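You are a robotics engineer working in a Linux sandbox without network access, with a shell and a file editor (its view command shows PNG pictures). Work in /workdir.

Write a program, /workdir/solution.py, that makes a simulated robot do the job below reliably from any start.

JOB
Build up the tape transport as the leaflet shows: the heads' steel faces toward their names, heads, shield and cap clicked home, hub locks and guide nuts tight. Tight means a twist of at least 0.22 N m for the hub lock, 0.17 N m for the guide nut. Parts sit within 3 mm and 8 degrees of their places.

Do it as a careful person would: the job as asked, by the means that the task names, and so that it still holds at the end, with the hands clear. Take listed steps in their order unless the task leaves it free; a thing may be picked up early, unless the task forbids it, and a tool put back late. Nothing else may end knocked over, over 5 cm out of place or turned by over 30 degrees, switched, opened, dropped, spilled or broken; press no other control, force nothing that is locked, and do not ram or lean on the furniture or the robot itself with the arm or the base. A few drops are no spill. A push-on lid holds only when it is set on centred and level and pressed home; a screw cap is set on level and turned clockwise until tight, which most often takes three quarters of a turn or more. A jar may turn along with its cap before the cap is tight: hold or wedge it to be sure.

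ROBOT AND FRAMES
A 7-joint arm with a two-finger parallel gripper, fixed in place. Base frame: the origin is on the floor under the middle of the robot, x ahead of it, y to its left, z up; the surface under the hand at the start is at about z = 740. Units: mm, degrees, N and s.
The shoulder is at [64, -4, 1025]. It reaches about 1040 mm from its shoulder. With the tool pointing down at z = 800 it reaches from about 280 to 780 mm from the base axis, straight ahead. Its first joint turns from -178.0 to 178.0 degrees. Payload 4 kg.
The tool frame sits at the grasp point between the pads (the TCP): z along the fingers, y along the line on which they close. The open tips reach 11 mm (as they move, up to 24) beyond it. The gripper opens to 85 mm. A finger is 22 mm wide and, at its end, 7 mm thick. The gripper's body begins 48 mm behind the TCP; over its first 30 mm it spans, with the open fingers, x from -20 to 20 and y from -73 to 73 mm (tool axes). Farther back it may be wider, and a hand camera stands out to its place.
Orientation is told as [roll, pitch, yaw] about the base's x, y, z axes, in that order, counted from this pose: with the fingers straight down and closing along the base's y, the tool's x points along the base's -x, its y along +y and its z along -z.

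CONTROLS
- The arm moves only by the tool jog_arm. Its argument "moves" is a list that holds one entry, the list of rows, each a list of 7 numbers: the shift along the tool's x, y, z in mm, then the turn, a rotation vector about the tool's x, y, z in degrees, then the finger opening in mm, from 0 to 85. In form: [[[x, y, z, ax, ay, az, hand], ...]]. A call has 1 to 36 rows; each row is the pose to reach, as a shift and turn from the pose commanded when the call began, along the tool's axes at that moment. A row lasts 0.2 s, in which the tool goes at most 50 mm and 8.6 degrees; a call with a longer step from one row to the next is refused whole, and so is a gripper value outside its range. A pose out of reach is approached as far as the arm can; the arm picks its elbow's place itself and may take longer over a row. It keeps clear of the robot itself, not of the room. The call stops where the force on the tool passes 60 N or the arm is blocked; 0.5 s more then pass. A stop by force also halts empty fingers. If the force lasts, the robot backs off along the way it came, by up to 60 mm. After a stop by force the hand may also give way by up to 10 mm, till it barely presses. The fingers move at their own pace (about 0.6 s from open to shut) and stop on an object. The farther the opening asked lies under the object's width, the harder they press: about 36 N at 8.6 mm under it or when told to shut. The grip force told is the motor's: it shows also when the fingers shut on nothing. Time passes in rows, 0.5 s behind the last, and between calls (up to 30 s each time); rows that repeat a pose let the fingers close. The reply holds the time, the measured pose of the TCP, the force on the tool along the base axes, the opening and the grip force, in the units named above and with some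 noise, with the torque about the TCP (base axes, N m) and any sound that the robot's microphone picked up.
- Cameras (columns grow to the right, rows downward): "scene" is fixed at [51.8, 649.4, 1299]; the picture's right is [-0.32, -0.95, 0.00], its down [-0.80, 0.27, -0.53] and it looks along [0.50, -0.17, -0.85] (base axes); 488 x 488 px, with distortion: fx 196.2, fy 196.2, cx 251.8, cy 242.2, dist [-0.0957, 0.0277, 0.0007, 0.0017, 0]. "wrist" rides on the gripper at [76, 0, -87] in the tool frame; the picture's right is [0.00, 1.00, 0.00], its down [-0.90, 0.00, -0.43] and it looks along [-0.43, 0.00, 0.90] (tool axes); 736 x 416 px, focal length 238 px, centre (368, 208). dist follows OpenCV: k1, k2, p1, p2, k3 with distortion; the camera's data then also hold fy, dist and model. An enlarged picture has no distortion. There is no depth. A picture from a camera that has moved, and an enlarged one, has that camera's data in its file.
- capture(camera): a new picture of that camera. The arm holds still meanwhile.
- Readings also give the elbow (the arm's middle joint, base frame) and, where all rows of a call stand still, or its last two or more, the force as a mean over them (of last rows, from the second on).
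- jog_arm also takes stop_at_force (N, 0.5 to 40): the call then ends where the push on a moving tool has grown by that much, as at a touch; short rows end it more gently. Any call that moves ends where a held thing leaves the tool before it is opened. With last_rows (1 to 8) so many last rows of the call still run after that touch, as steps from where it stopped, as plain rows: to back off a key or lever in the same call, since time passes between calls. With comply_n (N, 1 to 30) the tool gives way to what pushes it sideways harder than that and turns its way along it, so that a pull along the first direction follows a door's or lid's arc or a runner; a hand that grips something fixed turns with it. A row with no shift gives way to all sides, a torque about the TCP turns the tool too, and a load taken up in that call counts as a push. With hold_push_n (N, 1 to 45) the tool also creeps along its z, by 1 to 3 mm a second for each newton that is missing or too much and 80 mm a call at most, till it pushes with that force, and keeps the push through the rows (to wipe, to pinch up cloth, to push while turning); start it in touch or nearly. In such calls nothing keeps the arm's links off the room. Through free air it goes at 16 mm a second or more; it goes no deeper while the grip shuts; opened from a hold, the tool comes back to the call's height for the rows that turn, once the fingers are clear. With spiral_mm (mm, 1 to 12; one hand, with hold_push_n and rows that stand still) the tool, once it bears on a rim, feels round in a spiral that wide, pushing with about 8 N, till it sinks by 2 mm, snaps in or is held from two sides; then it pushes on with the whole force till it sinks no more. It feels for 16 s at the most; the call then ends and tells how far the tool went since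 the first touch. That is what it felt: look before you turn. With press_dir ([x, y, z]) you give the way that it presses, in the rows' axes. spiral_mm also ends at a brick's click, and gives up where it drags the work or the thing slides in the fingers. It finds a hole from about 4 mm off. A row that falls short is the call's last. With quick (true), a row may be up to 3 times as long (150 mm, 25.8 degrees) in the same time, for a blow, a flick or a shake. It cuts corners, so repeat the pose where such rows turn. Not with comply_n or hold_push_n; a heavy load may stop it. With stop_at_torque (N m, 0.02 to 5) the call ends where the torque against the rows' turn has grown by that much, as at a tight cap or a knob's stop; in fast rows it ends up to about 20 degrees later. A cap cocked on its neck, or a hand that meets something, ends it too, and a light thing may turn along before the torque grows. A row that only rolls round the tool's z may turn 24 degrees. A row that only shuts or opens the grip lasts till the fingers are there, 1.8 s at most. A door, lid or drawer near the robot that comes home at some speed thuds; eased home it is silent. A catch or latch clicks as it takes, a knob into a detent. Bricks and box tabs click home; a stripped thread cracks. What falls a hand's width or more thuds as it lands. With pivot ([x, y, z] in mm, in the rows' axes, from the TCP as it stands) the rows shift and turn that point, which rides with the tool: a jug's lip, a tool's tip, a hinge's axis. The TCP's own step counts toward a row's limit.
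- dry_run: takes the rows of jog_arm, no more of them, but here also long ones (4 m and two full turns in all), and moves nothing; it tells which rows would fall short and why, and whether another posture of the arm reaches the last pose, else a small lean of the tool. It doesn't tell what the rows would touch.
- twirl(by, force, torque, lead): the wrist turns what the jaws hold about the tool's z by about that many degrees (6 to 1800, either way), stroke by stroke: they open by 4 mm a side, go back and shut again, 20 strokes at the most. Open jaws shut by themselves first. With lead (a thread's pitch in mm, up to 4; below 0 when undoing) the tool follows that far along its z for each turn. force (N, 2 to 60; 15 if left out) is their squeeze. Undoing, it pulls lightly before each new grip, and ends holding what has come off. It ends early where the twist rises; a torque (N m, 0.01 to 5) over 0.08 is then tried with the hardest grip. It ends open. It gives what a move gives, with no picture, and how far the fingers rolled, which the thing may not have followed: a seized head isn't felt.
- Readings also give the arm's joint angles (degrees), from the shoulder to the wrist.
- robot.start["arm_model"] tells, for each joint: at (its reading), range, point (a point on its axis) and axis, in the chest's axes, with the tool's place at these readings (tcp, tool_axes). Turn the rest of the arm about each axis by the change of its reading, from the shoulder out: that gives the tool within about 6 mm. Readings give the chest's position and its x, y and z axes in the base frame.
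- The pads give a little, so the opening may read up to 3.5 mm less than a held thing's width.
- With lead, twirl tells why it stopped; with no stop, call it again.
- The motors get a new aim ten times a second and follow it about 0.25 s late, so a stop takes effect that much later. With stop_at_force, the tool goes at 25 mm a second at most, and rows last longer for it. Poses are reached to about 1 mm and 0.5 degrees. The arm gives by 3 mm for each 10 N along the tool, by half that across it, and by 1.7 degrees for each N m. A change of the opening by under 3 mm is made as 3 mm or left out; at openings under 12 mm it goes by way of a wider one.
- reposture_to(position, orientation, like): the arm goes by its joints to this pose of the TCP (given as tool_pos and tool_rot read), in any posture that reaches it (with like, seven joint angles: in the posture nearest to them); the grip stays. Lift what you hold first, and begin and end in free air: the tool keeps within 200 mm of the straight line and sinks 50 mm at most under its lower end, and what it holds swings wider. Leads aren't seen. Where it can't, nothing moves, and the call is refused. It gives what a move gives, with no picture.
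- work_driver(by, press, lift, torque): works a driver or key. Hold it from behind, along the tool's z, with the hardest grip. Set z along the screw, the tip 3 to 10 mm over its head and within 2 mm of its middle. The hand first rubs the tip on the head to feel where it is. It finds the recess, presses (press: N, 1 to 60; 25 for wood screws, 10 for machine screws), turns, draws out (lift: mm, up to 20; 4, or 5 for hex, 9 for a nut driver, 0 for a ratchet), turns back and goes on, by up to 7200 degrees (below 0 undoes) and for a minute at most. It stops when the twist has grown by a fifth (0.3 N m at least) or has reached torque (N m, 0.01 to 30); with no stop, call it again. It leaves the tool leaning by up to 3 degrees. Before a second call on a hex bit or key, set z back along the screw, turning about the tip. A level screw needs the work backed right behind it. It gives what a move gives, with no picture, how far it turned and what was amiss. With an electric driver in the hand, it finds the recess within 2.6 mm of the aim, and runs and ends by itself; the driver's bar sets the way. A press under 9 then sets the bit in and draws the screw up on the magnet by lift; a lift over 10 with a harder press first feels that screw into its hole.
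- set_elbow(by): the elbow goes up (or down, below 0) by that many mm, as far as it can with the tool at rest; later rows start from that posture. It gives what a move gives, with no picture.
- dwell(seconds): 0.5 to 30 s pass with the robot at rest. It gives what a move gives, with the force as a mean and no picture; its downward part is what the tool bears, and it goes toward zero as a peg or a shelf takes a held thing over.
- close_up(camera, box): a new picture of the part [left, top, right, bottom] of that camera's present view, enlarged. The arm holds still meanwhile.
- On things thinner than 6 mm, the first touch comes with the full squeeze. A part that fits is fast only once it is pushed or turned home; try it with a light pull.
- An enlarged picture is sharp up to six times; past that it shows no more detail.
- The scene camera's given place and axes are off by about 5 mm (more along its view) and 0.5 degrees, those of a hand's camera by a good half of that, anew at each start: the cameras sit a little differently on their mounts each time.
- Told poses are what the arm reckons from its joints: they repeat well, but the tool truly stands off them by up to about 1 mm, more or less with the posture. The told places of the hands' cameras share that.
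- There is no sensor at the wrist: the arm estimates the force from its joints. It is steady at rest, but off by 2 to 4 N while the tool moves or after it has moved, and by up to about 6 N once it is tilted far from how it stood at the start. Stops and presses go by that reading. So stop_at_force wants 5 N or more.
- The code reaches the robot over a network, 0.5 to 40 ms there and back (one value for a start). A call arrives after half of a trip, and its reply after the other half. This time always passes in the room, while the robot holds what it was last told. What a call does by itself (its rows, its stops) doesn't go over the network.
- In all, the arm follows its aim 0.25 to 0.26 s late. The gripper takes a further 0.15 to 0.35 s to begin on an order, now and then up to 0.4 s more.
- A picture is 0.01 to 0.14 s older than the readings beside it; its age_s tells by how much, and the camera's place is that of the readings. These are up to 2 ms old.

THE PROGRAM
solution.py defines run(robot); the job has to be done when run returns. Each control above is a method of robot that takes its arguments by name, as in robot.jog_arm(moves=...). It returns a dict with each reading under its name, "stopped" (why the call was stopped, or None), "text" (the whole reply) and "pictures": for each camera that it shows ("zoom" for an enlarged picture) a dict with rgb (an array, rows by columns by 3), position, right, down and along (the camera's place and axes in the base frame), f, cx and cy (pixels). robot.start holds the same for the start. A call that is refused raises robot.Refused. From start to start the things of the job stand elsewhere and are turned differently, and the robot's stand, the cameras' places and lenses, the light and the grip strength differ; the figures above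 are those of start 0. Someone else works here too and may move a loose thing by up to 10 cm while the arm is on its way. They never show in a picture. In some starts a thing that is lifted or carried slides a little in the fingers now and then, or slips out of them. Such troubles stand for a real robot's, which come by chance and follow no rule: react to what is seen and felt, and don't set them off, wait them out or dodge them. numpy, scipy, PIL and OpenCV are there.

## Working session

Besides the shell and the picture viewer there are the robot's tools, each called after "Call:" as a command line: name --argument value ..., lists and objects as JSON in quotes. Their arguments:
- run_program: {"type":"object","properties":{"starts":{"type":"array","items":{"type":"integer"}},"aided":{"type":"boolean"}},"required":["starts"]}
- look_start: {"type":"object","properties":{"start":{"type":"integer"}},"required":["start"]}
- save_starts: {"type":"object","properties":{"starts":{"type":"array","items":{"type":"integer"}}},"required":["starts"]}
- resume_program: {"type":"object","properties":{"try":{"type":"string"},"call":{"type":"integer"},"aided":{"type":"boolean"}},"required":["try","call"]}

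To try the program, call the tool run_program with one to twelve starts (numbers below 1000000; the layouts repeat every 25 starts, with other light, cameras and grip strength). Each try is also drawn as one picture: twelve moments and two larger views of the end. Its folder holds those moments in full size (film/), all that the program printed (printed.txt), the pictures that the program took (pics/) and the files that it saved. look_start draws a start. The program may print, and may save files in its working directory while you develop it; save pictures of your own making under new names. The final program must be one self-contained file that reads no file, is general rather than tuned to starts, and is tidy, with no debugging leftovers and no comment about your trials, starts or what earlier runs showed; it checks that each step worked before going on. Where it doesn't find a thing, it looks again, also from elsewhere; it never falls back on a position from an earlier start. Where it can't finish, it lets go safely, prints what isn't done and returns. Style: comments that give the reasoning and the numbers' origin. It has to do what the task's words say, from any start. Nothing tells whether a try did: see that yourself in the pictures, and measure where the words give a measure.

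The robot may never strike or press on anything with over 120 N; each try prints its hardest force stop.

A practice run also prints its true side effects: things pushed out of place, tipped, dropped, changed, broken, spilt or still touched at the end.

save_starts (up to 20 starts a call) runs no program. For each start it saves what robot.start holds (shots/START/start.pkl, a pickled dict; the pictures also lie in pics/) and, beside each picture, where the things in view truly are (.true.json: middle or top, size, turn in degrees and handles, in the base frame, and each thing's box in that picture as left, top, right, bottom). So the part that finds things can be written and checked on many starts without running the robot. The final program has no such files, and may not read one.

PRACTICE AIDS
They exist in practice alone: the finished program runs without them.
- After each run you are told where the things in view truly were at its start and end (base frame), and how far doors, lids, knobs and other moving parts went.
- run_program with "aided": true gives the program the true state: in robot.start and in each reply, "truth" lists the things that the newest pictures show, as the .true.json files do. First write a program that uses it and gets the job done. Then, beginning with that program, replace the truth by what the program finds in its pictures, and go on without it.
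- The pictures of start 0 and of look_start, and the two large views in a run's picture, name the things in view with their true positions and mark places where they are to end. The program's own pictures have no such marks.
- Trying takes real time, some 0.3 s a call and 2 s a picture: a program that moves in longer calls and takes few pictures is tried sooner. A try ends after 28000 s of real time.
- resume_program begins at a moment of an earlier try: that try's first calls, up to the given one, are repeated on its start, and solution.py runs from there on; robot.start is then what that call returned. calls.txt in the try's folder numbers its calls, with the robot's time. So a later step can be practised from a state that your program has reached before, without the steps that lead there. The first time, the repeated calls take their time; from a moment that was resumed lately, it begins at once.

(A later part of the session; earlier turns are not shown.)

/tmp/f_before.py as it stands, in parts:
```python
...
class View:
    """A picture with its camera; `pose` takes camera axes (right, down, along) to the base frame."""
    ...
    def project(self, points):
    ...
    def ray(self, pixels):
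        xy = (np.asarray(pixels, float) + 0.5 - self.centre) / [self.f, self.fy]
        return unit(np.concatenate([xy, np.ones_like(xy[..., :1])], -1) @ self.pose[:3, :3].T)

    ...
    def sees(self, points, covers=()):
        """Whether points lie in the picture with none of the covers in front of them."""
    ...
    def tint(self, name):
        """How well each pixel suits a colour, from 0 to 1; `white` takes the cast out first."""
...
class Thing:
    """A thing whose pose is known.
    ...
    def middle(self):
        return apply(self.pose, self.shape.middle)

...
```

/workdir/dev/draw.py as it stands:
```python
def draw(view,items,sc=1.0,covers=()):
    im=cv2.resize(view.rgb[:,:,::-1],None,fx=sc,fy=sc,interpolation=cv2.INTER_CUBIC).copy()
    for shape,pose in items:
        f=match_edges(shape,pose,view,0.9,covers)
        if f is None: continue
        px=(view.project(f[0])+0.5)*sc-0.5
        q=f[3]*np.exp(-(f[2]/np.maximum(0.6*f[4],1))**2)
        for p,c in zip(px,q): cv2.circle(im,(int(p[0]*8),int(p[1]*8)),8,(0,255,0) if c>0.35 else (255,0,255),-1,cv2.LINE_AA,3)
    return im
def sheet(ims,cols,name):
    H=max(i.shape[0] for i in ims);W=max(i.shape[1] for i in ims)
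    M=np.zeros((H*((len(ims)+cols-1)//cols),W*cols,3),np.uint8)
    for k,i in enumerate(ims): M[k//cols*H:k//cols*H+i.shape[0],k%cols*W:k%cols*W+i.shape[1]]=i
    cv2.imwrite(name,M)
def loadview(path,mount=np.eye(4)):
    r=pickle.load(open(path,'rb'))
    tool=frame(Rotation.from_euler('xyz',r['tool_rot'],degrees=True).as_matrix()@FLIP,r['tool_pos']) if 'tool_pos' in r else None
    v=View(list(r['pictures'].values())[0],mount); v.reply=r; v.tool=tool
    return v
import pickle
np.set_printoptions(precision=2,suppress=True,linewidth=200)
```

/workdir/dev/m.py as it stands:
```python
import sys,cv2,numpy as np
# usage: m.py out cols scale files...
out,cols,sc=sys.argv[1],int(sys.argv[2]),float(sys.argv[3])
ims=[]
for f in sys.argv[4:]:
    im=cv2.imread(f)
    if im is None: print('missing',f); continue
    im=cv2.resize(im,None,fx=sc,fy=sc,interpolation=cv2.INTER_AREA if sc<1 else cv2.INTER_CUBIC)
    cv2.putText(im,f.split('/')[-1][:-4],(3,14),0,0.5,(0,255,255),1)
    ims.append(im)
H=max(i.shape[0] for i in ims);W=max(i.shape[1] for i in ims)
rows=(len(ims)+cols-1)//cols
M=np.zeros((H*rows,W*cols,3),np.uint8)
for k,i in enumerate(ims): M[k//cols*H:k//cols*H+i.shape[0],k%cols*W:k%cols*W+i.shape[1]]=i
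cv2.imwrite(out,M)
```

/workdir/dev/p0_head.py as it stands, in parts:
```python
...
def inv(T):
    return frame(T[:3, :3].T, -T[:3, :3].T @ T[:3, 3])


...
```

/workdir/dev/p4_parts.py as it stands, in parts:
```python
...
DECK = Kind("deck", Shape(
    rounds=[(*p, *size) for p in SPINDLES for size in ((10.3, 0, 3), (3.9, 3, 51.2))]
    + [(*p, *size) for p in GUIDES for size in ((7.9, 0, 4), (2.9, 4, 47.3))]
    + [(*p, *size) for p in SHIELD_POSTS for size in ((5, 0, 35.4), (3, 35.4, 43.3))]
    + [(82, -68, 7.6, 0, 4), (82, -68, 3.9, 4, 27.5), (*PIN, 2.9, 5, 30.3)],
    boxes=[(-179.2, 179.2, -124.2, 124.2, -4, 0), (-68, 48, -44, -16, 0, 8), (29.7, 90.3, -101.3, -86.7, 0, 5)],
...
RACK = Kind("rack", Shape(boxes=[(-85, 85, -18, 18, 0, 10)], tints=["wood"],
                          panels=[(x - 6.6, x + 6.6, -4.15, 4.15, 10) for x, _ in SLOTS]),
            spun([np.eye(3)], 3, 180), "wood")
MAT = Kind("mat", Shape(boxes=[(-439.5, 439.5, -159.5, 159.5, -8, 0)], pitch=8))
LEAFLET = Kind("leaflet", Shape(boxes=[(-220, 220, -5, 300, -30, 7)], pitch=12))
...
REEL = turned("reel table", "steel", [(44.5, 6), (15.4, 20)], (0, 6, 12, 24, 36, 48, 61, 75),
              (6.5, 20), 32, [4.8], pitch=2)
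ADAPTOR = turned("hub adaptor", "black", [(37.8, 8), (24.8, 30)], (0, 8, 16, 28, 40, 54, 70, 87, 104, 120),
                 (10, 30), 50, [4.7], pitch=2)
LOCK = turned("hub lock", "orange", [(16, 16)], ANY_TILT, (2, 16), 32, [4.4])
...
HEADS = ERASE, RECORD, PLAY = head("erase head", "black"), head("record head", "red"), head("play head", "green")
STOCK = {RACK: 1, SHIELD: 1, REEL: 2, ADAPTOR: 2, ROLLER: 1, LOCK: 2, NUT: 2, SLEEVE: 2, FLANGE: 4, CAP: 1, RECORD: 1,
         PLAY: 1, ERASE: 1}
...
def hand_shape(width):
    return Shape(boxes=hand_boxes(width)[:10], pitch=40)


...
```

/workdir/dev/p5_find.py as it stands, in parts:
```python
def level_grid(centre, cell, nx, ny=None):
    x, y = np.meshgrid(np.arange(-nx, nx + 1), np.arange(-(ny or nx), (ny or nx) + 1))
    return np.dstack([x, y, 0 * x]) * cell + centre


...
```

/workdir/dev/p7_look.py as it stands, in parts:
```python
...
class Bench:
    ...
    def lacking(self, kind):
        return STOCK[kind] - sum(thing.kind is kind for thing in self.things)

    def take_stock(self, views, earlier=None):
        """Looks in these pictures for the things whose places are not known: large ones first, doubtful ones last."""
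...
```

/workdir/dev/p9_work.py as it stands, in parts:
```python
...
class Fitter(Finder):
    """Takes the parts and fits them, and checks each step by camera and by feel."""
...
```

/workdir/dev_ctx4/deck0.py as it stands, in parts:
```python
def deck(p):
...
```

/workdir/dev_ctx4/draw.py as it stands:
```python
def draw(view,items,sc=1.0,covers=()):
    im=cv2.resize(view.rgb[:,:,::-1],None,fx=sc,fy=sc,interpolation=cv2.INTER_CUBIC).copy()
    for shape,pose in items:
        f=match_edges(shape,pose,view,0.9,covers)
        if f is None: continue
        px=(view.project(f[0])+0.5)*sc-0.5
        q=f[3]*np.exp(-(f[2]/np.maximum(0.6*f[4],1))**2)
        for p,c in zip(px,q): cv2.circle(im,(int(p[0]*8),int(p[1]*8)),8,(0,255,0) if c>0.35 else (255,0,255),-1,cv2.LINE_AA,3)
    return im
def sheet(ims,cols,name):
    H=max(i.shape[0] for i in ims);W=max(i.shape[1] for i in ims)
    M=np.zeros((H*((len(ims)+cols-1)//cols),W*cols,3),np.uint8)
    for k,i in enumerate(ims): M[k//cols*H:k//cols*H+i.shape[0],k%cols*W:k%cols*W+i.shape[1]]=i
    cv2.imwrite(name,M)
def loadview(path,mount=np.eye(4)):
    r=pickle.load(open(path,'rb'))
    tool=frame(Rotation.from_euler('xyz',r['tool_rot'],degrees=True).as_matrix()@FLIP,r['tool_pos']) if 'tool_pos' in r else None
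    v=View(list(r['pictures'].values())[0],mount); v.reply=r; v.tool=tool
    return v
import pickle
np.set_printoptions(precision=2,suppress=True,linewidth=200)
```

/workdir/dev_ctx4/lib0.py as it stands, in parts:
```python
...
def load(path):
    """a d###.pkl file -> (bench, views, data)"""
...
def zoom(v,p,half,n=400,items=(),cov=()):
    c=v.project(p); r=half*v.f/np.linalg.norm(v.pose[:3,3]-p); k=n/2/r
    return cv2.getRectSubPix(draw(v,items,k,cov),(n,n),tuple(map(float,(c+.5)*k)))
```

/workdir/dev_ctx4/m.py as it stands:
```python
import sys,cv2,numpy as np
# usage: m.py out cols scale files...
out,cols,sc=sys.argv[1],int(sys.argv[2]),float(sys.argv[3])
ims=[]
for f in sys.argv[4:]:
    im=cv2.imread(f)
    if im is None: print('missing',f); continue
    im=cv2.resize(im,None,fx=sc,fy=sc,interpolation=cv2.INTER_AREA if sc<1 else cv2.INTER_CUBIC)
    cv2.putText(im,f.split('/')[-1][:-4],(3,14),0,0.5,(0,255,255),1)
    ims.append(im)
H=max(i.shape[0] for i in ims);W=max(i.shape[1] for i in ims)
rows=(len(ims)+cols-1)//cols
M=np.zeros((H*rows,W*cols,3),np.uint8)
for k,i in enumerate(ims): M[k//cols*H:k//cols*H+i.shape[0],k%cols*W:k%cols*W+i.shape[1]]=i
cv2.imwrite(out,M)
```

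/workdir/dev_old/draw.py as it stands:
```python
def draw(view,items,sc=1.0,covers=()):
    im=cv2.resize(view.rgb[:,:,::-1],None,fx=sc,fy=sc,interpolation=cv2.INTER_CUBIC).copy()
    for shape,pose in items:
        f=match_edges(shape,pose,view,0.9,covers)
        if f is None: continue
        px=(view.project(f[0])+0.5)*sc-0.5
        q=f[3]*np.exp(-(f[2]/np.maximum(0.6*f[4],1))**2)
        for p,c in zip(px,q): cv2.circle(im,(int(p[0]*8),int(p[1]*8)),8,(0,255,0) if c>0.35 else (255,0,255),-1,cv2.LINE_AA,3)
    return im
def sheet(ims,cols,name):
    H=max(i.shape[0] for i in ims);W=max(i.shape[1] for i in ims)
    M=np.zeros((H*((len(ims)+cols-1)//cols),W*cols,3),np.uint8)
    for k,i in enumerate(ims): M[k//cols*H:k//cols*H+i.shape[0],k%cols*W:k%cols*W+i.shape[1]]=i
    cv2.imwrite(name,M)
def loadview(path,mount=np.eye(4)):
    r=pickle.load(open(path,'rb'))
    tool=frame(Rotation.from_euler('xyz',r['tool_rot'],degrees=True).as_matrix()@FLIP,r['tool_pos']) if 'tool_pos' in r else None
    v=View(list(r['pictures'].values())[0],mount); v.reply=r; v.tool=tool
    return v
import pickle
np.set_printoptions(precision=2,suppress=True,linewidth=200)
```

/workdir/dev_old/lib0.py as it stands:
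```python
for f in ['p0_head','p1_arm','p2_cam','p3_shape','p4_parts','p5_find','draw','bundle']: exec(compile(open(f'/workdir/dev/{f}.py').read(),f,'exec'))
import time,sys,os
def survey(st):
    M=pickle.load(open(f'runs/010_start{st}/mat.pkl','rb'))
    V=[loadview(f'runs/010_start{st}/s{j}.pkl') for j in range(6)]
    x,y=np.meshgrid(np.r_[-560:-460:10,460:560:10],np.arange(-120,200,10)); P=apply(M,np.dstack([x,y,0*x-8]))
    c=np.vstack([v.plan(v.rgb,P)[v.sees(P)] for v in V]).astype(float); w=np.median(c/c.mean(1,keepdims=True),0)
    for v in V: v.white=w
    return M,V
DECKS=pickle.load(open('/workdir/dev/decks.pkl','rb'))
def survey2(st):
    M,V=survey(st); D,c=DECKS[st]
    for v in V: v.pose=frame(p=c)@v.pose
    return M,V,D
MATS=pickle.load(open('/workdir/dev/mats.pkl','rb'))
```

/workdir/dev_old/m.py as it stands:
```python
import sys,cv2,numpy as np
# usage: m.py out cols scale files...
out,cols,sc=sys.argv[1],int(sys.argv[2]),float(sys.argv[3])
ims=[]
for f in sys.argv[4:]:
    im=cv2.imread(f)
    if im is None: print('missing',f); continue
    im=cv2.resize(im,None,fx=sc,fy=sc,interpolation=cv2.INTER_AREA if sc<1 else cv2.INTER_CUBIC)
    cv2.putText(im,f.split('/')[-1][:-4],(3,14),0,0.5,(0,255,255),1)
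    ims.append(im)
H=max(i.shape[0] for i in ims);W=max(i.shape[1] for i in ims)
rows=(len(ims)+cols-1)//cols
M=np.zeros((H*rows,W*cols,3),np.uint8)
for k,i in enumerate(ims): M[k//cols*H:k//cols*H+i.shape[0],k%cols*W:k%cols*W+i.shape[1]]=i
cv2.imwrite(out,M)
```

View /workdir/view/a.png

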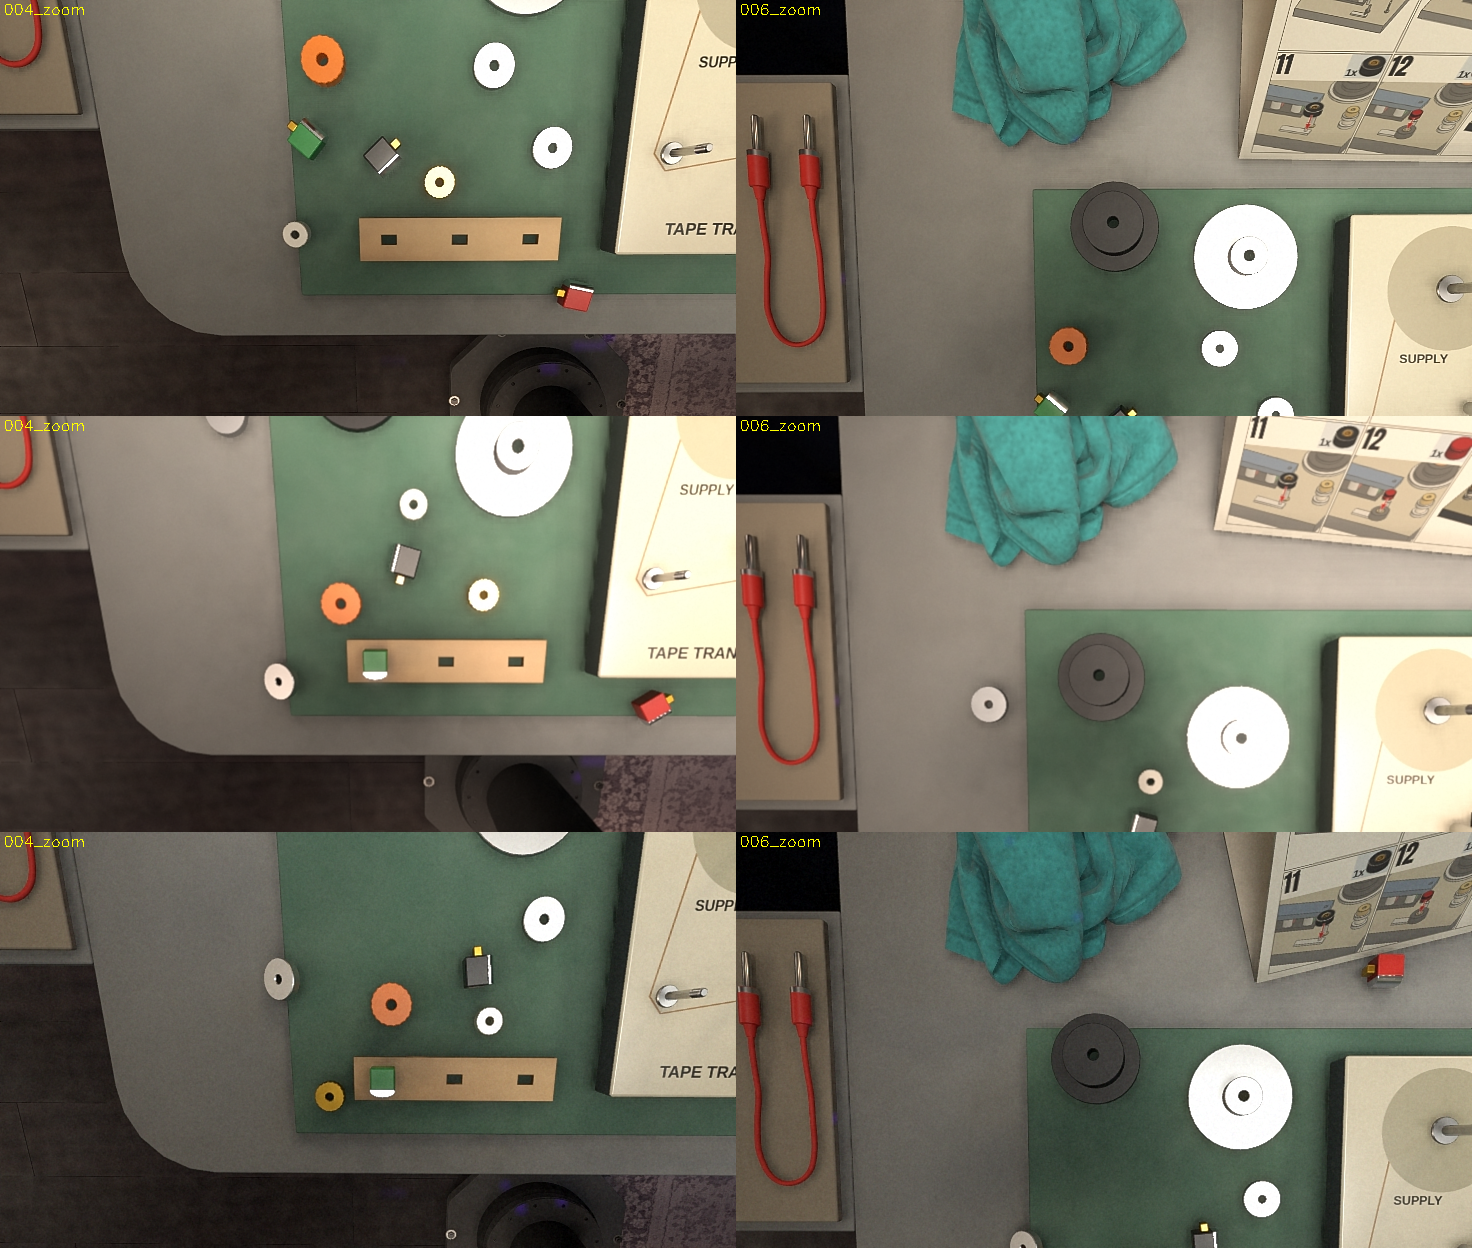

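```bash
cd /workdir; cat dev/p2_cam.py; sed -n 1,60p dev/p4_parts.py | sed -n 15,60p; sed -n '/^def match_edges/,/^def fit_mount/p' dev/p3_shape.py; cat dev/lib0.py | head -60
```

```text
# The colours of the things: middle and half width of the hue (degrees), and the least saturation.
HUES = {"red": (-2, 15, 0.28), "orange": (21, 12, 0.36), "wood": (28, 14, 0.22), "brass": (51, 21, 0.26),
        "green": (138, 40, 0.08), "blue": (220, 22, 0.14)}


def ramp(value, none, full):
    return np.clip((value - none) / (full - none), 0, 1)


def blur(image, sigma):
    return cv2.GaussianBlur(image, (0, 0), sigma)


class View:
    """A picture with its camera; `pose` takes camera axes (right, down, along) to the base frame."""

    def __init__(self, picture, mount=np.eye(4), white=np.ones(3)):
        self.rgb = picture["rgb"]
        self.f, self.fy = picture["f"], picture.get("fy", picture["f"])
        self.centre = np.array([picture["cx"], picture["cy"]], float)
        self.dist = picture.get("dist")
        axes = Rotation.from_matrix(np.c_[picture["right"], picture["down"], picture["along"]]).as_matrix()
        self.told = frame(axes, picture["position"])
        self.pose = self.told @ mount
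        self.white = white
        self.covers = []            # bodies in front of the scene, as (shape, pose)
        self.cached = self.tints = None

    def gradients(self):
        """Colour gradients, evened out between light and shade, and the size of their grain."""
        if self.cached is None:
            image = blur(self.rgb.astype(np.float32), 0.8)
            level = blur(image.mean(2), 6)[..., None]
            gain = 1 / (8 * np.sqrt(level + 20) * 10)
            gx, gy = (cv2.Sobel(image, cv2.CV_32F, *d) * gain for d in ((1, 0), (0, 1)))
            grain = np.median(np.linalg.norm(gx[::3, ::3], axis=2))
            self.cached = gx, gy, max(1.2 * grain, 0.006)
        return self.cached

    def project(self, points):
        local = apply(inv(self.pose), points)
        xy = local[..., :2] / np.maximum(local[..., 2:], 1.0)
        if self.dist is not None:
            k1, k2, p1, p2, k3 = self.dist
            x, y = xy[..., 0], xy[..., 1]
            r2 = x * x + y * y
            gain = 1 + r2 * (k1 + r2 * (k2 + r2 * k3))
            xy = np.stack([x * gain + 2 * p1 * x * y + p2 * (r2 + 2 * x * x),
                           y * gain + 2 * p2 * x * y + p1 * (r2 + 2 * y * y)], -1)
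        return xy * [self.f, self.fy] + self.centre - 0.5

    def ray(self, pixels):
        xy = (np.asarray(pixels, float) + 0.5 - self.centre) / [self.f, self.fy]
        return unit(np.concatenate([xy, np.ones_like(xy[..., :1])], -1) @ self.pose[:3, :3].T)

    def inside(self, pixels, margin=1):
        h, w = self.rgb.shape[:2]
        return ((pixels >= margin) & (pixels <= np.array([w, h]) - 1 - margin)).all(-1)

    def sees(self, points, covers=()):
        """Whether points lie in the picture with none of the covers in front of them."""
        eye = self.pose[:3, 3]
        seen = self.inside(self.project(points), 3) & ((points - eye) @ self.pose[:3, 2] > 30)
        for shape, pose in (*self.covers, *covers):
            local, origin = apply(inv(pose), points[seen]), apply(inv(pose), eye)
            near = np.linalg.norm(np.cross(unit(local - origin), shape.middle - origin), axis=-1) < shape.size
            if near.any():
                near[near] = shape.hides(local[near], origin)
                seen[seen] = ~near
        return seen

    def plan(self, image, points):
        """An image of the picture's size, laid onto a grid of points (rows, columns, 3)."""
        pixels = self.project(points).astype(np.float32)
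        row, column = points.shape[0] // 2, points.shape[1] // 2
        stride = np.linalg.norm(pixels[row, column] - pixels[row, column - 1])
        if stride > 1.2:
            image = blur(image, min(0.4 * stride, 5))
        return cv2.remap(image, pixels, None, cv2.INTER_LINEAR, borderMode=cv2.BORDER_REPLICATE)

    def tint(self, name):
        """How well each pixel suits a colour, from 0 to 1; `white` takes the cast out first."""
        if self.tints is None:
            image = blur(self.rgb.astype(np.float32), 1.0) / self.white.astype(np.float32)
            hue, value = cv2.cvtColor(image, cv2.COLOR_RGB2HSV)[..., 0], image.max(2)
            chroma = value - image.min(2)
            small = cv2.resize(value, None, fx=0.1, fy=0.1, interpolation=cv2.INTER_AREA).clip(0, 255)
            level = cv2.resize(cv2.medianBlur(small.astype(np.uint8), 31), value.shape[::-1]) + np.float32(5)
            rich = chroma / (value + 15)
            self.tints = {key: np.exp(-(((hue - middle + 180) % 360 - 180) / width) ** 4) * ramp(rich, low, low + 0.14)
                          for key, (middle, width, low) in HUES.items()}
            self.tints["black"] = ramp(value / level, 0.85, 0.55) * ramp(chroma / level, 0.16, 0.08)
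            self.tints["steel"] = ramp(rich, 0.28, 0.18)           # mirrors the room: dark or bright
            self.tints["pale"] = self.tints["steel"] * ramp(value / level, 0.7, 1.05)
            self.tints["brass"] = np.maximum(self.tints["brass"], ramp(value - chroma / 2, 195, 220))    # or glare
            self.tints["bright"] = ramp(rich, 0.45, 0.3) * ramp(value / np.percentile(level, 20), 1.2, 1.6)
            self.tints = {key: np.uint8(255 * tint) for key, tint in self.tints.items()}
        return self.tints[name] / np.float32(255)


    """A sort of thing: its shape and colour, the attitudes that the search tries, and how it is held.

    grips: (frame, half width, half height, thickness, cost) of each pair of faces that the pads may
    close on, along the frame's y; on a round part the pads touch along a line, which has no width.
    alike: the turns that leave it looking the same; those that turn it over come last.
    """

    def __init__(self, name, shape, attitudes=(), tint=None, grips=(), alike=(np.eye(4),)):
        self.name, self.shape, self.attitudes, self.tint = name, shape, np.array(attitudes), tint
        self.grips, self.alike = grips, np.array(alike)
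        self.round = not len(shape.boxes)
        self.sure = 0.38 if shape.size > 35 else 0.58 if self.round else 0.48      # scores that look-alikes stay under


def leanings(tilts):
    """Rotations that lean the upright by these angles, in directions about 14 degrees apart."""
    return [turn(heading(way), tilt) for tilt in tilts
            for way in np.linspace(0, 360, max(1, round(26 * math.sin(math.radians(tilt)))), endpoint=False)]


def spun(rests, step, around=360):
    return [turn(UP, yaw) @ rest for rest in rests for yaw in np.arange(0, around, step)]


def turned(name, tint, steps, tilts, band, thickness, bores, pitch=1.5, blind=None):
    """A round part from its steps (radius, top), starting at z = 0; the pads hold it on a band (from, to).

    A `blind` bore ends at that height, where a groove runs round the part.
    """
    feet = [0] + [top for _, top in steps]
    rings = [(0, 0, r, 0) for r in bores]
    rings += [(0, 0, steps[0][0], blind) if blind else (0, 0, r, feet[-1]) for r in bores]
    shape = Shape([(0, 0, r, foot, top) for (r, top), foot in zip(steps, feet)], tints=[tint] * len(steps),
                  rings=rings, pitch=pitch, least=12 if blind else 3)
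    alike = frame(spins(UP, np.arange(0, 360, 15)))
    if len(steps) == 1 and not blind:
        alike = [*alike, *(frame(turn(X, 180), feet[-1] * UP) @ alike)]
    grips = [(shift(z=np.mean(band)), 0, np.ptp(band) / 2, thickness, 0)]
    if len(steps) == 1:
        grips.append((frame(turn(X, 90), (0, 0, feet[-1] / 2)), 6, 6, feet[-1], 0))
    return Kind(name, shape, leanings(tilts), tint, grips, alike)


def head(name, tint):
    """A head's frame lies under its body, in the middle of the peg; the steel face looks along -y.

def match_edges(shape, pose, view, reach, covers=()):
    """Looks up to `reach` mm to both sides of each of the model's edges for the picture's edge.

    Returns the points (base frame), their normals in the picture, the offsets found (px), the
    clearness of each (0 to 1), the scale (px per mm) and the points' numbers in the model.
    """
    eye = view.pose[:3, 3]
    points, directions, shown = (a[0] for a in shape.edges(apply(inv(pose), eye[None])))
    points, directions = apply(pose, points), directions @ pose[:3, :3].T
    pixels = view.project(points)
    depth = (points - eye) @ view.pose[:3, 2]
    shown = shown.copy()
    shown[shown] = view.sees(points[shown], covers)
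    index = np.flatnonzero(shown)
    if not len(index):
        return None
    points, pixels, scale = points[index], pixels[index], view.f / depth[index]
    along = unit(view.project(points + 0.1 * directions[index]) - pixels)
    normal = along[:, ::-1] * (1, -1)
    span = np.maximum(reach * scale, 1.5)
    n = int(min(span.max(), 40) * 2) + 2
    steps = np.arange(-n, n + 1) * 0.5
    gx, gy, noise = view.gradients()
    energy = 0
    for slide in (-1.5, 0.0, 1.5):
        spots = (pixels + slide * along)[:, None] + steps[:, None] * normal[:, None]
        energy = energy + np.stack([sample(gx, spots), sample(gy, spots)], -1) / 3
    across = np.linalg.norm((energy * normal[:, None, None]).sum(-1), axis=-1)
    lengthwise = np.linalg.norm((energy * along[:, None, None]).sum(-1), axis=-1)
    left, mid, right = across[:, :-2], across[:, 1:-1], across[:, 2:]
    strength = np.maximum(mid - 1.5 * lengthwise[:, 1:-1] - noise, 0) * ((mid >= left) & (mid > right))
    clear = strength / (strength + 2 * noise)
    near = np.exp(-(steps[1:-1] / span[:, None]) ** 2) * (np.abs(steps[1:-1]) <= span[:, None])
    pick = (np.arange(len(index)), np.argmax(clear * strength ** 0.25 * near, 1))
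    bend = np.minimum(left[pick] - 2 * mid[pick] + right[pick], -1e-6)
    offset = steps[1:-1][pick[1]] + 0.25 * np.clip((left[pick] - right[pick]) / bend, -1, 1)
    return points, normal, offset, clear[pick] * (near[pick] > 0), scale, index


def pixel_jacobian(view, points, normal, about):
    """How far each point moves along its normal (px) for a twist of the points about a frame."""
    local = apply(inv(view.pose), points)
    z = local[:, 2:]
    pull = view.f / z * np.c_[normal, -(normal * local[:, :2]).sum(1, keepdims=True) / z]
    pull = pull @ view.pose[:3, :3].T @ about[:3, :3]
    return np.c_[pull, np.cross(apply(inv(about), points), pull)]


def edge_weights(offset, clear, scale, reach):
    width = np.maximum(0.5 * reach * scale, 0.7)
    return clear ** 2 / (1 + (offset / width) ** 2) ** 2 / (0.3 + 0.1 * scale) ** 2


def fit_pose(shape, pose, views, reaches=(3, 2, 1.2, 0.8, 0.5), covers=(), anchor=None):
    """Moves the model until its edges lie on those of the pictures.

    anchor = (pose, frame, spreads): what is known beforehand, as six spreads (mm, radians) along
    and about that frame's axes.
    """
    for reach in np.repeat(reaches, 2):
        H, g = np.diag([0.3] * 3 + [60.0] * 3), np.zeros(6)
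        for view in views:
            found = match_edges(shape, pose, view, reach, covers)
            if found is not None:
                points, normal, offset, clear, scale, _ = found
                J = pixel_jacobian(view, points, normal, pose)
                weight = edge_weights(offset, clear, scale, reach)
                H += J.T @ (J * weight[:, None])
                g += J.T @ (weight * offset)
        if anchor is not None:
            known, axes, spreads = anchor
            turned = Rotation.from_matrix(known[:3, :3] @ pose[:3, :3].T).as_rotvec()
            A = np.kron(np.eye(2), axes[:3, :3].T @ pose[:3, :3]) / np.array(spreads)[:, None]
            miss = np.r_[(known[:3, 3] - pose[:3, 3]) @ axes[:3, :3], turned @ axes[:3, :3]] / spreads
            H += A.T @ A
            g += A.T @ miss
        pose = pose @ twist(np.linalg.solve(H, g))
    return pose


def edge_support(shape, pose, views, covers=(), slack=0.6, least=0.15):
    """How well the pictures bear out the model's edges, from 0 to 1.

    The worst direction counts half, so that one long straight edge doesn't pass for a thing.
    """
    scores, counts = [], []
    for view in views:
        found = match_edges(shape, pose, view, 1.5 * slack, covers)
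        if found is not None:
            _, normal, offset, clear, scale, _ = found
            marks = clear * np.exp(-(offset / np.maximum(slack * scale, 1.0)) ** 2)
            facing = (normal @ np.array([heading(a)[:2] for a in range(0, 180, 30)]).T) ** 2
            scores.append((marks.mean() + (marks @ facing / (facing.sum(0) + 0.5)).min()) / 2)
            counts.append(len(marks))
    return np.average(scores, weights=counts) if sum(counts) > least * len(shape.fixed) else 0.0


def fit_mount(shape, pose, views, mount, reaches, height=None):
import glob,time,sys,os,pickle,json
for f in sorted(glob.glob('/workdir/dev/p[0-9]_*.py'))+['/workdir/dev/draw.py']: exec(compile(open(f).read(),f,'exec'))
np.set_printoptions(precision=2,suppress=True,linewidth=200)
def vec(T): return np.r_[T[:3,3],Rotation.from_matrix(T[:3,:3]).as_rotvec(degrees=True)]
def DEBUG(*a): pass
def unpack(d,mount,white,w=85):
    v=View(d,mount,white); v.covers=[(hand_shape(d.get('w',w)),d['hand'])]; return v
def bench(st):
    S=pickle.load(open(glob.glob(f'/workdir/runs/02[01]_start{st}/survey.pkl')[0],'rb'))
    class R: start=pickle.load(open(f'/workdir/shots/{st}/start.pkl','rb'))
    b=Bench(R); b.mount,b.white=S['mount'],S['white']
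    b.deck,b.mat,b.leaflet=Thing(DECK,S['deck']),Thing(MAT,S['mat']),Thing(LEAFLET,S['leaflet']); b.things=[b.mat,b.deck,b.leaflet]
    return b,[unpack(d,b.mount,b.white) for d in S['views']],[unpack(d,b.mount,b.white) for d in S['close']]
def truth(st): return json.load(open(f'/workdir/shots/{st}/pics/000_scene.true.json'))['things']
def crop(V,t,half=45,n=130,cov=()):
    v=max(V,key=lambda v:v.sees(level_grid(t.middle,15,1),cov).sum()+0.1*unit(v.pose[:3,3]-t.middle)[2])
    c=v.project(t.middle); r=max(half,t.shape.size*1.1)*0.6*v.f/np.linalg.norm(v.pose[:3,3]-t.middle); k=n/2/r
    im=draw(v,[(t.shape,t.pose)],k); im=cv2.getRectSubPix(im,(n,n),tuple(map(float,(c+.5)*k)))
    cv2.putText(im,f'{t.kind.name[:8]} {t.score:.2f}',(2,12),0,0.42,(0,255,255),1); return im
KINDS={k.name:k for k in (*STOCK,DECK,MAT,LEAFLET)}
def load(path):
    """a d###.pkl file -> (bench, views, data)"""
    D=pickle.load(open(path,'rb')); S=D['state']; folder=os.path.dirname(path)
    class R: start=pickle.load(open(folder+'/start.pkl','rb'))
    b=Fitter(R); b.mount,b.white=S['mount'],S['white']
    for name,pose,score,seat in S['things']:
        t=Thing(KINDS[name],pose,score); t.seat=None if seat is None else STEPS[seat]; b.things.append(t)
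    b.mat,b.deck,b.leaflet=b.things[:3]
    if S['held'] is not None: b.held,b.hold=b.things[S['held']],S['hold']
    V=[]
    for d in D['views']:
        v=View(dict(d,rgb=cv2.imdecode(d['rgb'],1)),b.mount,b.white); v.covers=[(hand_shape(round(d['w'])),d['hand'])]; V.append(v)
    b.arm.pose=b.arm.aim=D['views'][-1]['hand']; b.arm.width=D['views'][-1]['w']
    return b,V,D
def near(b,D): return min((t for t in b.things if t.kind.name==D['kind']),key=lambda t:np.linalg.norm(t.pose[:3,3]-D['pose'][:3,3]))
def zoom(v,p,half,n=400,items=(),cov=()):
    c=v.project(p); r=half*v.f/np.linalg.norm(v.pose[:3,3]-p); k=n/2/r
    return cv2.getRectSubPix(draw(v,items,k,cov),(n,n),tuple(map(float,(c+.5)*k)))
```

```bash
cd /workdir; cat >> dev/lib0.py <<'EOF'
def shot_of(run,name):
    d=json.load(open(f'/workdir/runs/{run}/pics/{name}.json')); d['rgb']=cv2.imread(f'/workdir/runs/{run}/pics/{name}.png')[:,:,::-1].copy(); return d
def shots_of(run):
    return [os.path.basename(f)[:-4] for f in sorted(glob.glob(f'/workdir/runs/{run}/pics/*.png'),key=lambda f:int(os.path.basename(f).split('_')[0]))]
def view_of(b,run,name,w=85):
    v=View(shot_of(run,name),b.mount,b.white); v.covers=[(hand_shape(w),v.told@inv(b.camera))]; return v
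def replay(run,stock=True):
    """The survey of a run, from its saved pictures -> (bench, overview pictures)"""
    st=int(run.split('start')[1]); folder=f'/workdir/shots/{st}' if os.path.exists(f'/workdir/shots/{st}') else f'/workdir/shots/{st%25}'
    names=shots_of(run)[2:]; last=[i for i,n in enumerate(names[:60]) if n.endswith('scene')][-1]; names=names[last:]
    class R:
        start=pickle.load(open(folder+'/start.pkl','rb'))
        @staticmethod
        def capture(camera): return dict(pictures=dict(scene=shot_of(run,names.pop(0))))
    b=Fitter(R); b.travel=lambda *a,**k:None; b.picture=lambda *a,**k:view_of(b,run,names.pop(0))
    cache=f'/workdir/runs/{run}/survey_cache.pkl'
    if os.path.exists(cache):
        S=pickle.load(open(cache,'rb')); b.mount,b.white=S['mount'],S['white']
        b.deck,b.mat,b.leaflet=Thing(DECK,S['deck']),Thing(MAT,S['mat']),Thing(LEAFLET,S['leaflet']); b.things=[b.mat,b.deck,b.leaflet]
        V=[view_of(b,run,n) for n in names[1:8] if n.endswith('zoom')]; b.first_views=V
    else:
        b.take_stock=lambda *a:None; b.survey(); del b.take_stock; V=b.first_views
        pickle.dump(dict(mount=b.mount,white=b.white,deck=b.deck.pose,mat=b.mat.pose,leaflet=b.leaflet.pose),open(cache,'wb'))
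    if stock: b.take_stock(V)
    return b,V
EOF
cat > dev/t3.py <<'EOF'
exec(open('/workdir/dev/lib0.py').read())
def DEBUG(tag,*a):
    if tag=='cand' and a[0] in HEADS+(RACK,):
        k,t,ch,spot=a; print('  cand',k.name,spot,None if t is None else (round(float(t.score),2),t.middle,t.pose[2,:3]))
for run in sys.argv[1:]:
    print(run); b,V=replay(run)
    print([(t.kind.name,round(float(t.score),2),t.doubtful,t.middle.round()) for t in b.things if t.kind in HEADS], {k.name:b.lacking(k) for k in STOCK if b.lacking(k)})
EOF
nproc; for s in 22 23 24; do python3 dev/t3.py 060_start$s > /tmp/o$s.txt 2>&1 & done; wait; cat /tmp/o22.txt /tmp/o23.txt /tmp/o24.txt
```

```text
2
060_start22
  cand rack [152.63 518.52 756.01] (0.79, array([129.84, 540.67, 753.21]), array([0., 0., 1.]))
  cand record head [166.78 433.67 748.  ] (0.59, array([167.59, 437.43, 757.91]), array([ 1., -0.,  0.]))
  cand play head [ 91.81 678.32 756.01] (0.51, array([ 98.76, 686.89, 757.91]), array([ 1., -0., -0.]))
  cand erase head [333.62 838.15 748.  ] (0.09, array([344.91, 834.31, 760.36]), array([ 0.3 , -0.95,  0.  ]))
  cand erase head [308.23 232.86 748.  ] None
  cand erase head [456.74  84.39 748.  ] None
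  cand erase head [ 79.1  461.94 748.  ] None
  cand erase head [294.08 249.83 748.  ] None
  cand erase head [231.85 309.22 748.  ] None
[('record head', 0.59, False, array([168., 437., 758.])), ('play head', 0.51, False, array([ 99., 687., 758.]))] {'erase head': 1}
060_start23
  cand rack [374.67 206.03 756.01] (0.69, array([374.07, 239.82, 753.21]), array([-0.,  0.,  1.]))
  cand record head [334.51  56.07 756.01] (0.41, array([336.42,  55.22, 759.59]), array([0.95, 0.  , 0.3 ]))
  cand record head [332.54  78.07 756.01] (0.27, array([340.31,  65.47, 763.85]), array([ 0.32, -0.3 ,  0.9 ]))
  cand record head [336.49  34.06 756.01] (0.17, array([342.15,  47.25, 762.29]), array([-0.  , -0.56,  0.83]))
  cand record head [314.5   46.09 748.  ] (0.27, array([329.04,  58.4 , 763.74]), array([-0.31, -0.24,  0.92]))
  cand record head [354.52  66.05 756.01] (0.34, array([340.61,  57.74, 763.41]), array([-0.28, -0.  ,  0.96]))
  cand record head [312.53  68.09 748.  ] (0.34, array([328.72,  63.27, 763.54]), array([ 0.16, -0.32,  0.93]))
  cand play head [338.49  36.06 756.01] (0.25, array([333.46,  26.14, 763.58]), array([-0.19, -0.21,  0.96]))
  cand play head [336.53  76.06 756.01] (0.21, array([337.04,  87.57, 763.28]), array([-0.21, -0.  ,  0.98]))
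  cand play head [698.86 393.7  748.  ] (0.21, array([687.78, 393.43, 755.46]), array([-0.37, -0.  ,  0.93]))
  cand play head [466.74 277.93 756.01] (0.28, array([455.1 , 277.92, 761.89]), array([ 0.  , -0.81,  0.58]))
  cand play head [436.74 279.96 756.01] (0.32, array([437.39, 267.16, 759.2 ]), array([ 0.98, -0.  ,  0.21]))
  cand play head [720.85 391.67 748.  ] (0.14, array([733.37, 384.6 , 755.7 ]), array([-0.38, -0.28,  0.88]))
  cand erase head [344.5   44.06 756.01] (0.26, array([337.41,  54.54, 759.94]), array([-0., -1., -0.]))
  cand erase head [462.73 273.94 756.01] (0.27, array([449.75, 275.88, 759.94]), array([ 0., -1.,  0.]))
  cand erase head [ 282.1  -349.88  748.  ] None
  cand erase head [282.37 -87.88 748.  ] None
  cand erase head [346.52  66.05 756.01] (0.26, array([335.75,  53.68, 757.91]), array([ 1., -0.,  0.]))
  cand erase head [730.77 307.66 748.  ] (0.07, array([740.34, 316.47, 755.47]), array([-0.38,  0.19,  0.91]))
[('record head', 0.41, np.True_, array([336.,  55., 760.])), ('play head', 0.32, np.True_, array([437., 267., 759.])), ('erase head', 0.27, np.True_, array([450., 276., 760.]))] {}
060_start24
  cand rack [156.41 515.73 756.01] (0.74, array([130.49, 541.36, 754.45]), array([0.  , 0.07, 1.  ]))
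  cand record head [475.86 649.05 748.  ] (0.56, array([469.36, 648.92, 749.9 ]), array([-1., -0.,  0.]))
  cand play head [212.87 600.65 756.01] (0.31, array([203.18, 593.11, 760.62]), array([ 0.07, -1.  ,  0.  ]))
  cand play head [194.52 576.59 756.01] (0.25, array([206.05, 590.19, 763.41]), array([-0.59, -0.81, -0.  ]))
  cand play head [508.91 206.44 756.01] (0.16, array([501.17, 205.65, 762.19]), array([0.  , 0.37, 0.93]))
  cand play head [ 12.05 603.24 756.01] (0.21, array([ 21.13, 600.12, 763.1 ]), array([0.29, 0.29, 0.91]))
  cand play head [525.86 226.25 756.01] (0.14, array([532.95, 229.89, 762.96]), array([-0.  , -0.2 ,  0.98]))
  cand play head [243.66 880.7  748.  ] (0.2, array([244.44, 875.16, 755.46]), array([-0.38, -0.  ,  0.93]))
  cand erase head [577.01  19.84 748.  ] (0.12, array([574.22,   6.09, 755.14]), array([ 0.  , -0.95,  0.3 ]))
  cand erase head [201.56 597.81 756.01] (0.34, array([204.01, 592.17, 757.91]), array([ 1., -0.,  0.]))
  cand erase head [334.22 838.38 748.  ] (0.08, array([346.33, 834.8 , 760.42]), array([ 0.31, -0.95,  0.  ]))
  cand erase head [554.36  45.27 748.  ] (0.11, array([557.36,  37.87, 762.31]), array([-0.18,  0.24,  0.96]))
  cand erase head [315.14 227.42 748.  ] None
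  cand erase head [ 72.77 683.92 748.  ] (0.09, array([ 82.93, 696.86, 761.39]), array([-0.4 , -0.31,  0.86]))
[('record head', 0.56, False, array([469., 649., 750.])), ('erase head', 0.34, np.True_, array([204., 592., 758.]))] {'play head': 1}
```

```bash
cd /workdir; cat > dev/t.py <<'EOF'
exec(open('/workdir/dev/lib0.py').read())
run='060_start22'; b,V=replay(run,False)
v=V[0]; r=v.ray((382,153)); p=v.pose[:3,3]+r*(762-v.pose[2,3])/r[2]; print(p)
tiles=[]
for n in shots_of(run)[3:]:
    if not n.endswith('zoom'): continue
    w=view_of(b,run,n)
    if w.sees(level_grid(p,20,1)).all():
        k=w.f/np.linalg.norm(w.pose[:3,3]-p)
        t=zoom(w,p,30,150); cv2.putText(t,f'{n[:3]} {k:.1f}',(2,12),0,.45,(0,255,255),1)
        c=w.project(p); m=cv2.getRectSubPix(cv2.resize(np.uint8(255*w.tint('black')),None,fx=75/30/k,fy=75/30/k),(150,150),tuple(map(float,(c+.5)*75/30/k)))
        tiles.append(np.vstack([t,cv2.cvtColor(m,cv2.COLOR_GRAY2BGR)]))
print(len(tiles)); tiles=tiles[:30]
while len(tiles)%10: tiles.append(tiles[0]*0)
cv2.imwrite('view/a.png',np.vstack([np.hstack(tiles[i:i+10]) for i in range(0,len(tiles),10)]))
EOF
python3 dev/t.py; ls runs | awk -F_ '{print $1}' | uniq -c | tail -28 | tr '\n' ' '; du -sh runs
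```

```text
[132.81 634.34 762.  ]
20
      1 033       2 034       1 035       1 036       1 037       1 038       1 039       1 040       1 041       3 042       6 043      10 044      12 045       1 046       3 047      10 048       1 049       1 050      12 051       1 052      12 053      10 054       4 055      10 056       2 057       5 058      10 059      10 060 19G	runs
```

View /workdir/view/a.png

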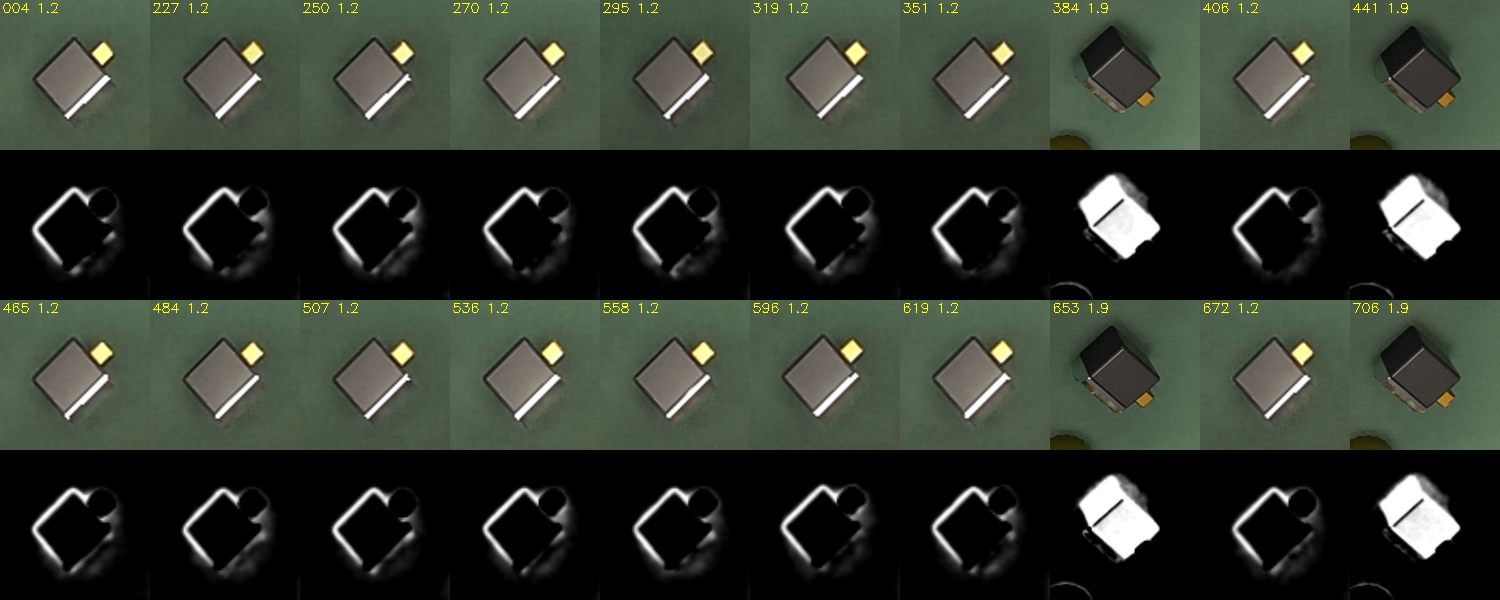

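```bash
cd /workdir; cat > dev/t.py <<'EOF'
exec(open('/workdir/dev/lib0.py').read())
run='060_start22'; b,V=replay(run)
print([(t.kind.name,round(float(t.score),2),t.middle.round()) for t in b.things[3:]])
def DEBUG(tag,*a):
    if tag=='cand' and a[0] in HEADS+(RACK,):
        k,t,ch,spot=a; print('  cand',k.name,spot,None if t is None else (round(float(t.score),2),t.middle,t.pose[2,:3]))
W=[view_of(b,run,n+'_zoom') for n in ('384','386')]
b.things=[t for t in b.things if t.kind not in (REEL,ADAPTOR,LOCK)]
b.take_stock(W)
print([(t.kind.name,round(float(t.score),2),t.middle.round()) for t in b.things[3:] if t.kind in HEADS])
EOF
python3 dev/t.py;  python3 dev/m.py view/a.png 4 0.5 runs/060_start22/pics/{366,369,371,373,375,377,379,381,384,386,390,392,394,396,398,401}_zoom.png
```

```text
[('rack', 0.79, array([130., 541., 753.])), ('shield', 0.77, array([547., 116., 760.])), ('reel table', 0.8, array([310., 658., 758.])), ('reel table', 0.73, array([699., 337., 758.])), ('hub adaptor', 0.69, array([762.,  36., 755.])), ('hub adaptor', 0.6, array([249., 756., 763.])), ('pinch roller', 0.8, array([689., 104., 756.])), ('hub lock', 0.72, array([147., 712., 758.])), ('hub lock', 0.75, array([833., 190., 754.])), ('guide nut', 0.89, array([748., 251., 757.])), ('guide nut', 0.9, array([150., 586., 755.])), ('guide sleeve', 0.91, array([ 33., 644., 758.])), ('guide sleeve', 0.59, array([598., 194., 756.])), ('guide flange', 0.88, array([779., 160., 754.])), ('guide flange', 0.75, array([239., 617., 752.])), ('guide flange', 0.74, array([641., 272., 752.])), ('guide flange', 0.76, array([233., 540., 752.])), ('cap', 0.69, array([645.,  38., 756.])), ('record head', 0.59, array([168., 437., 758.])), ('play head', 0.51, array([ 99., 687., 758.]))]
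  cand erase head [125.75 635.9  756.01] (0.69, array([134.47, 631.65, 757.91]), array([1., 0., 0.]))
[('record head', 0.59, array([168., 437., 758.])), ('play head', 0.51, array([ 99., 687., 758.])), ('erase head', 0.69, array([134., 632., 758.]))]
```

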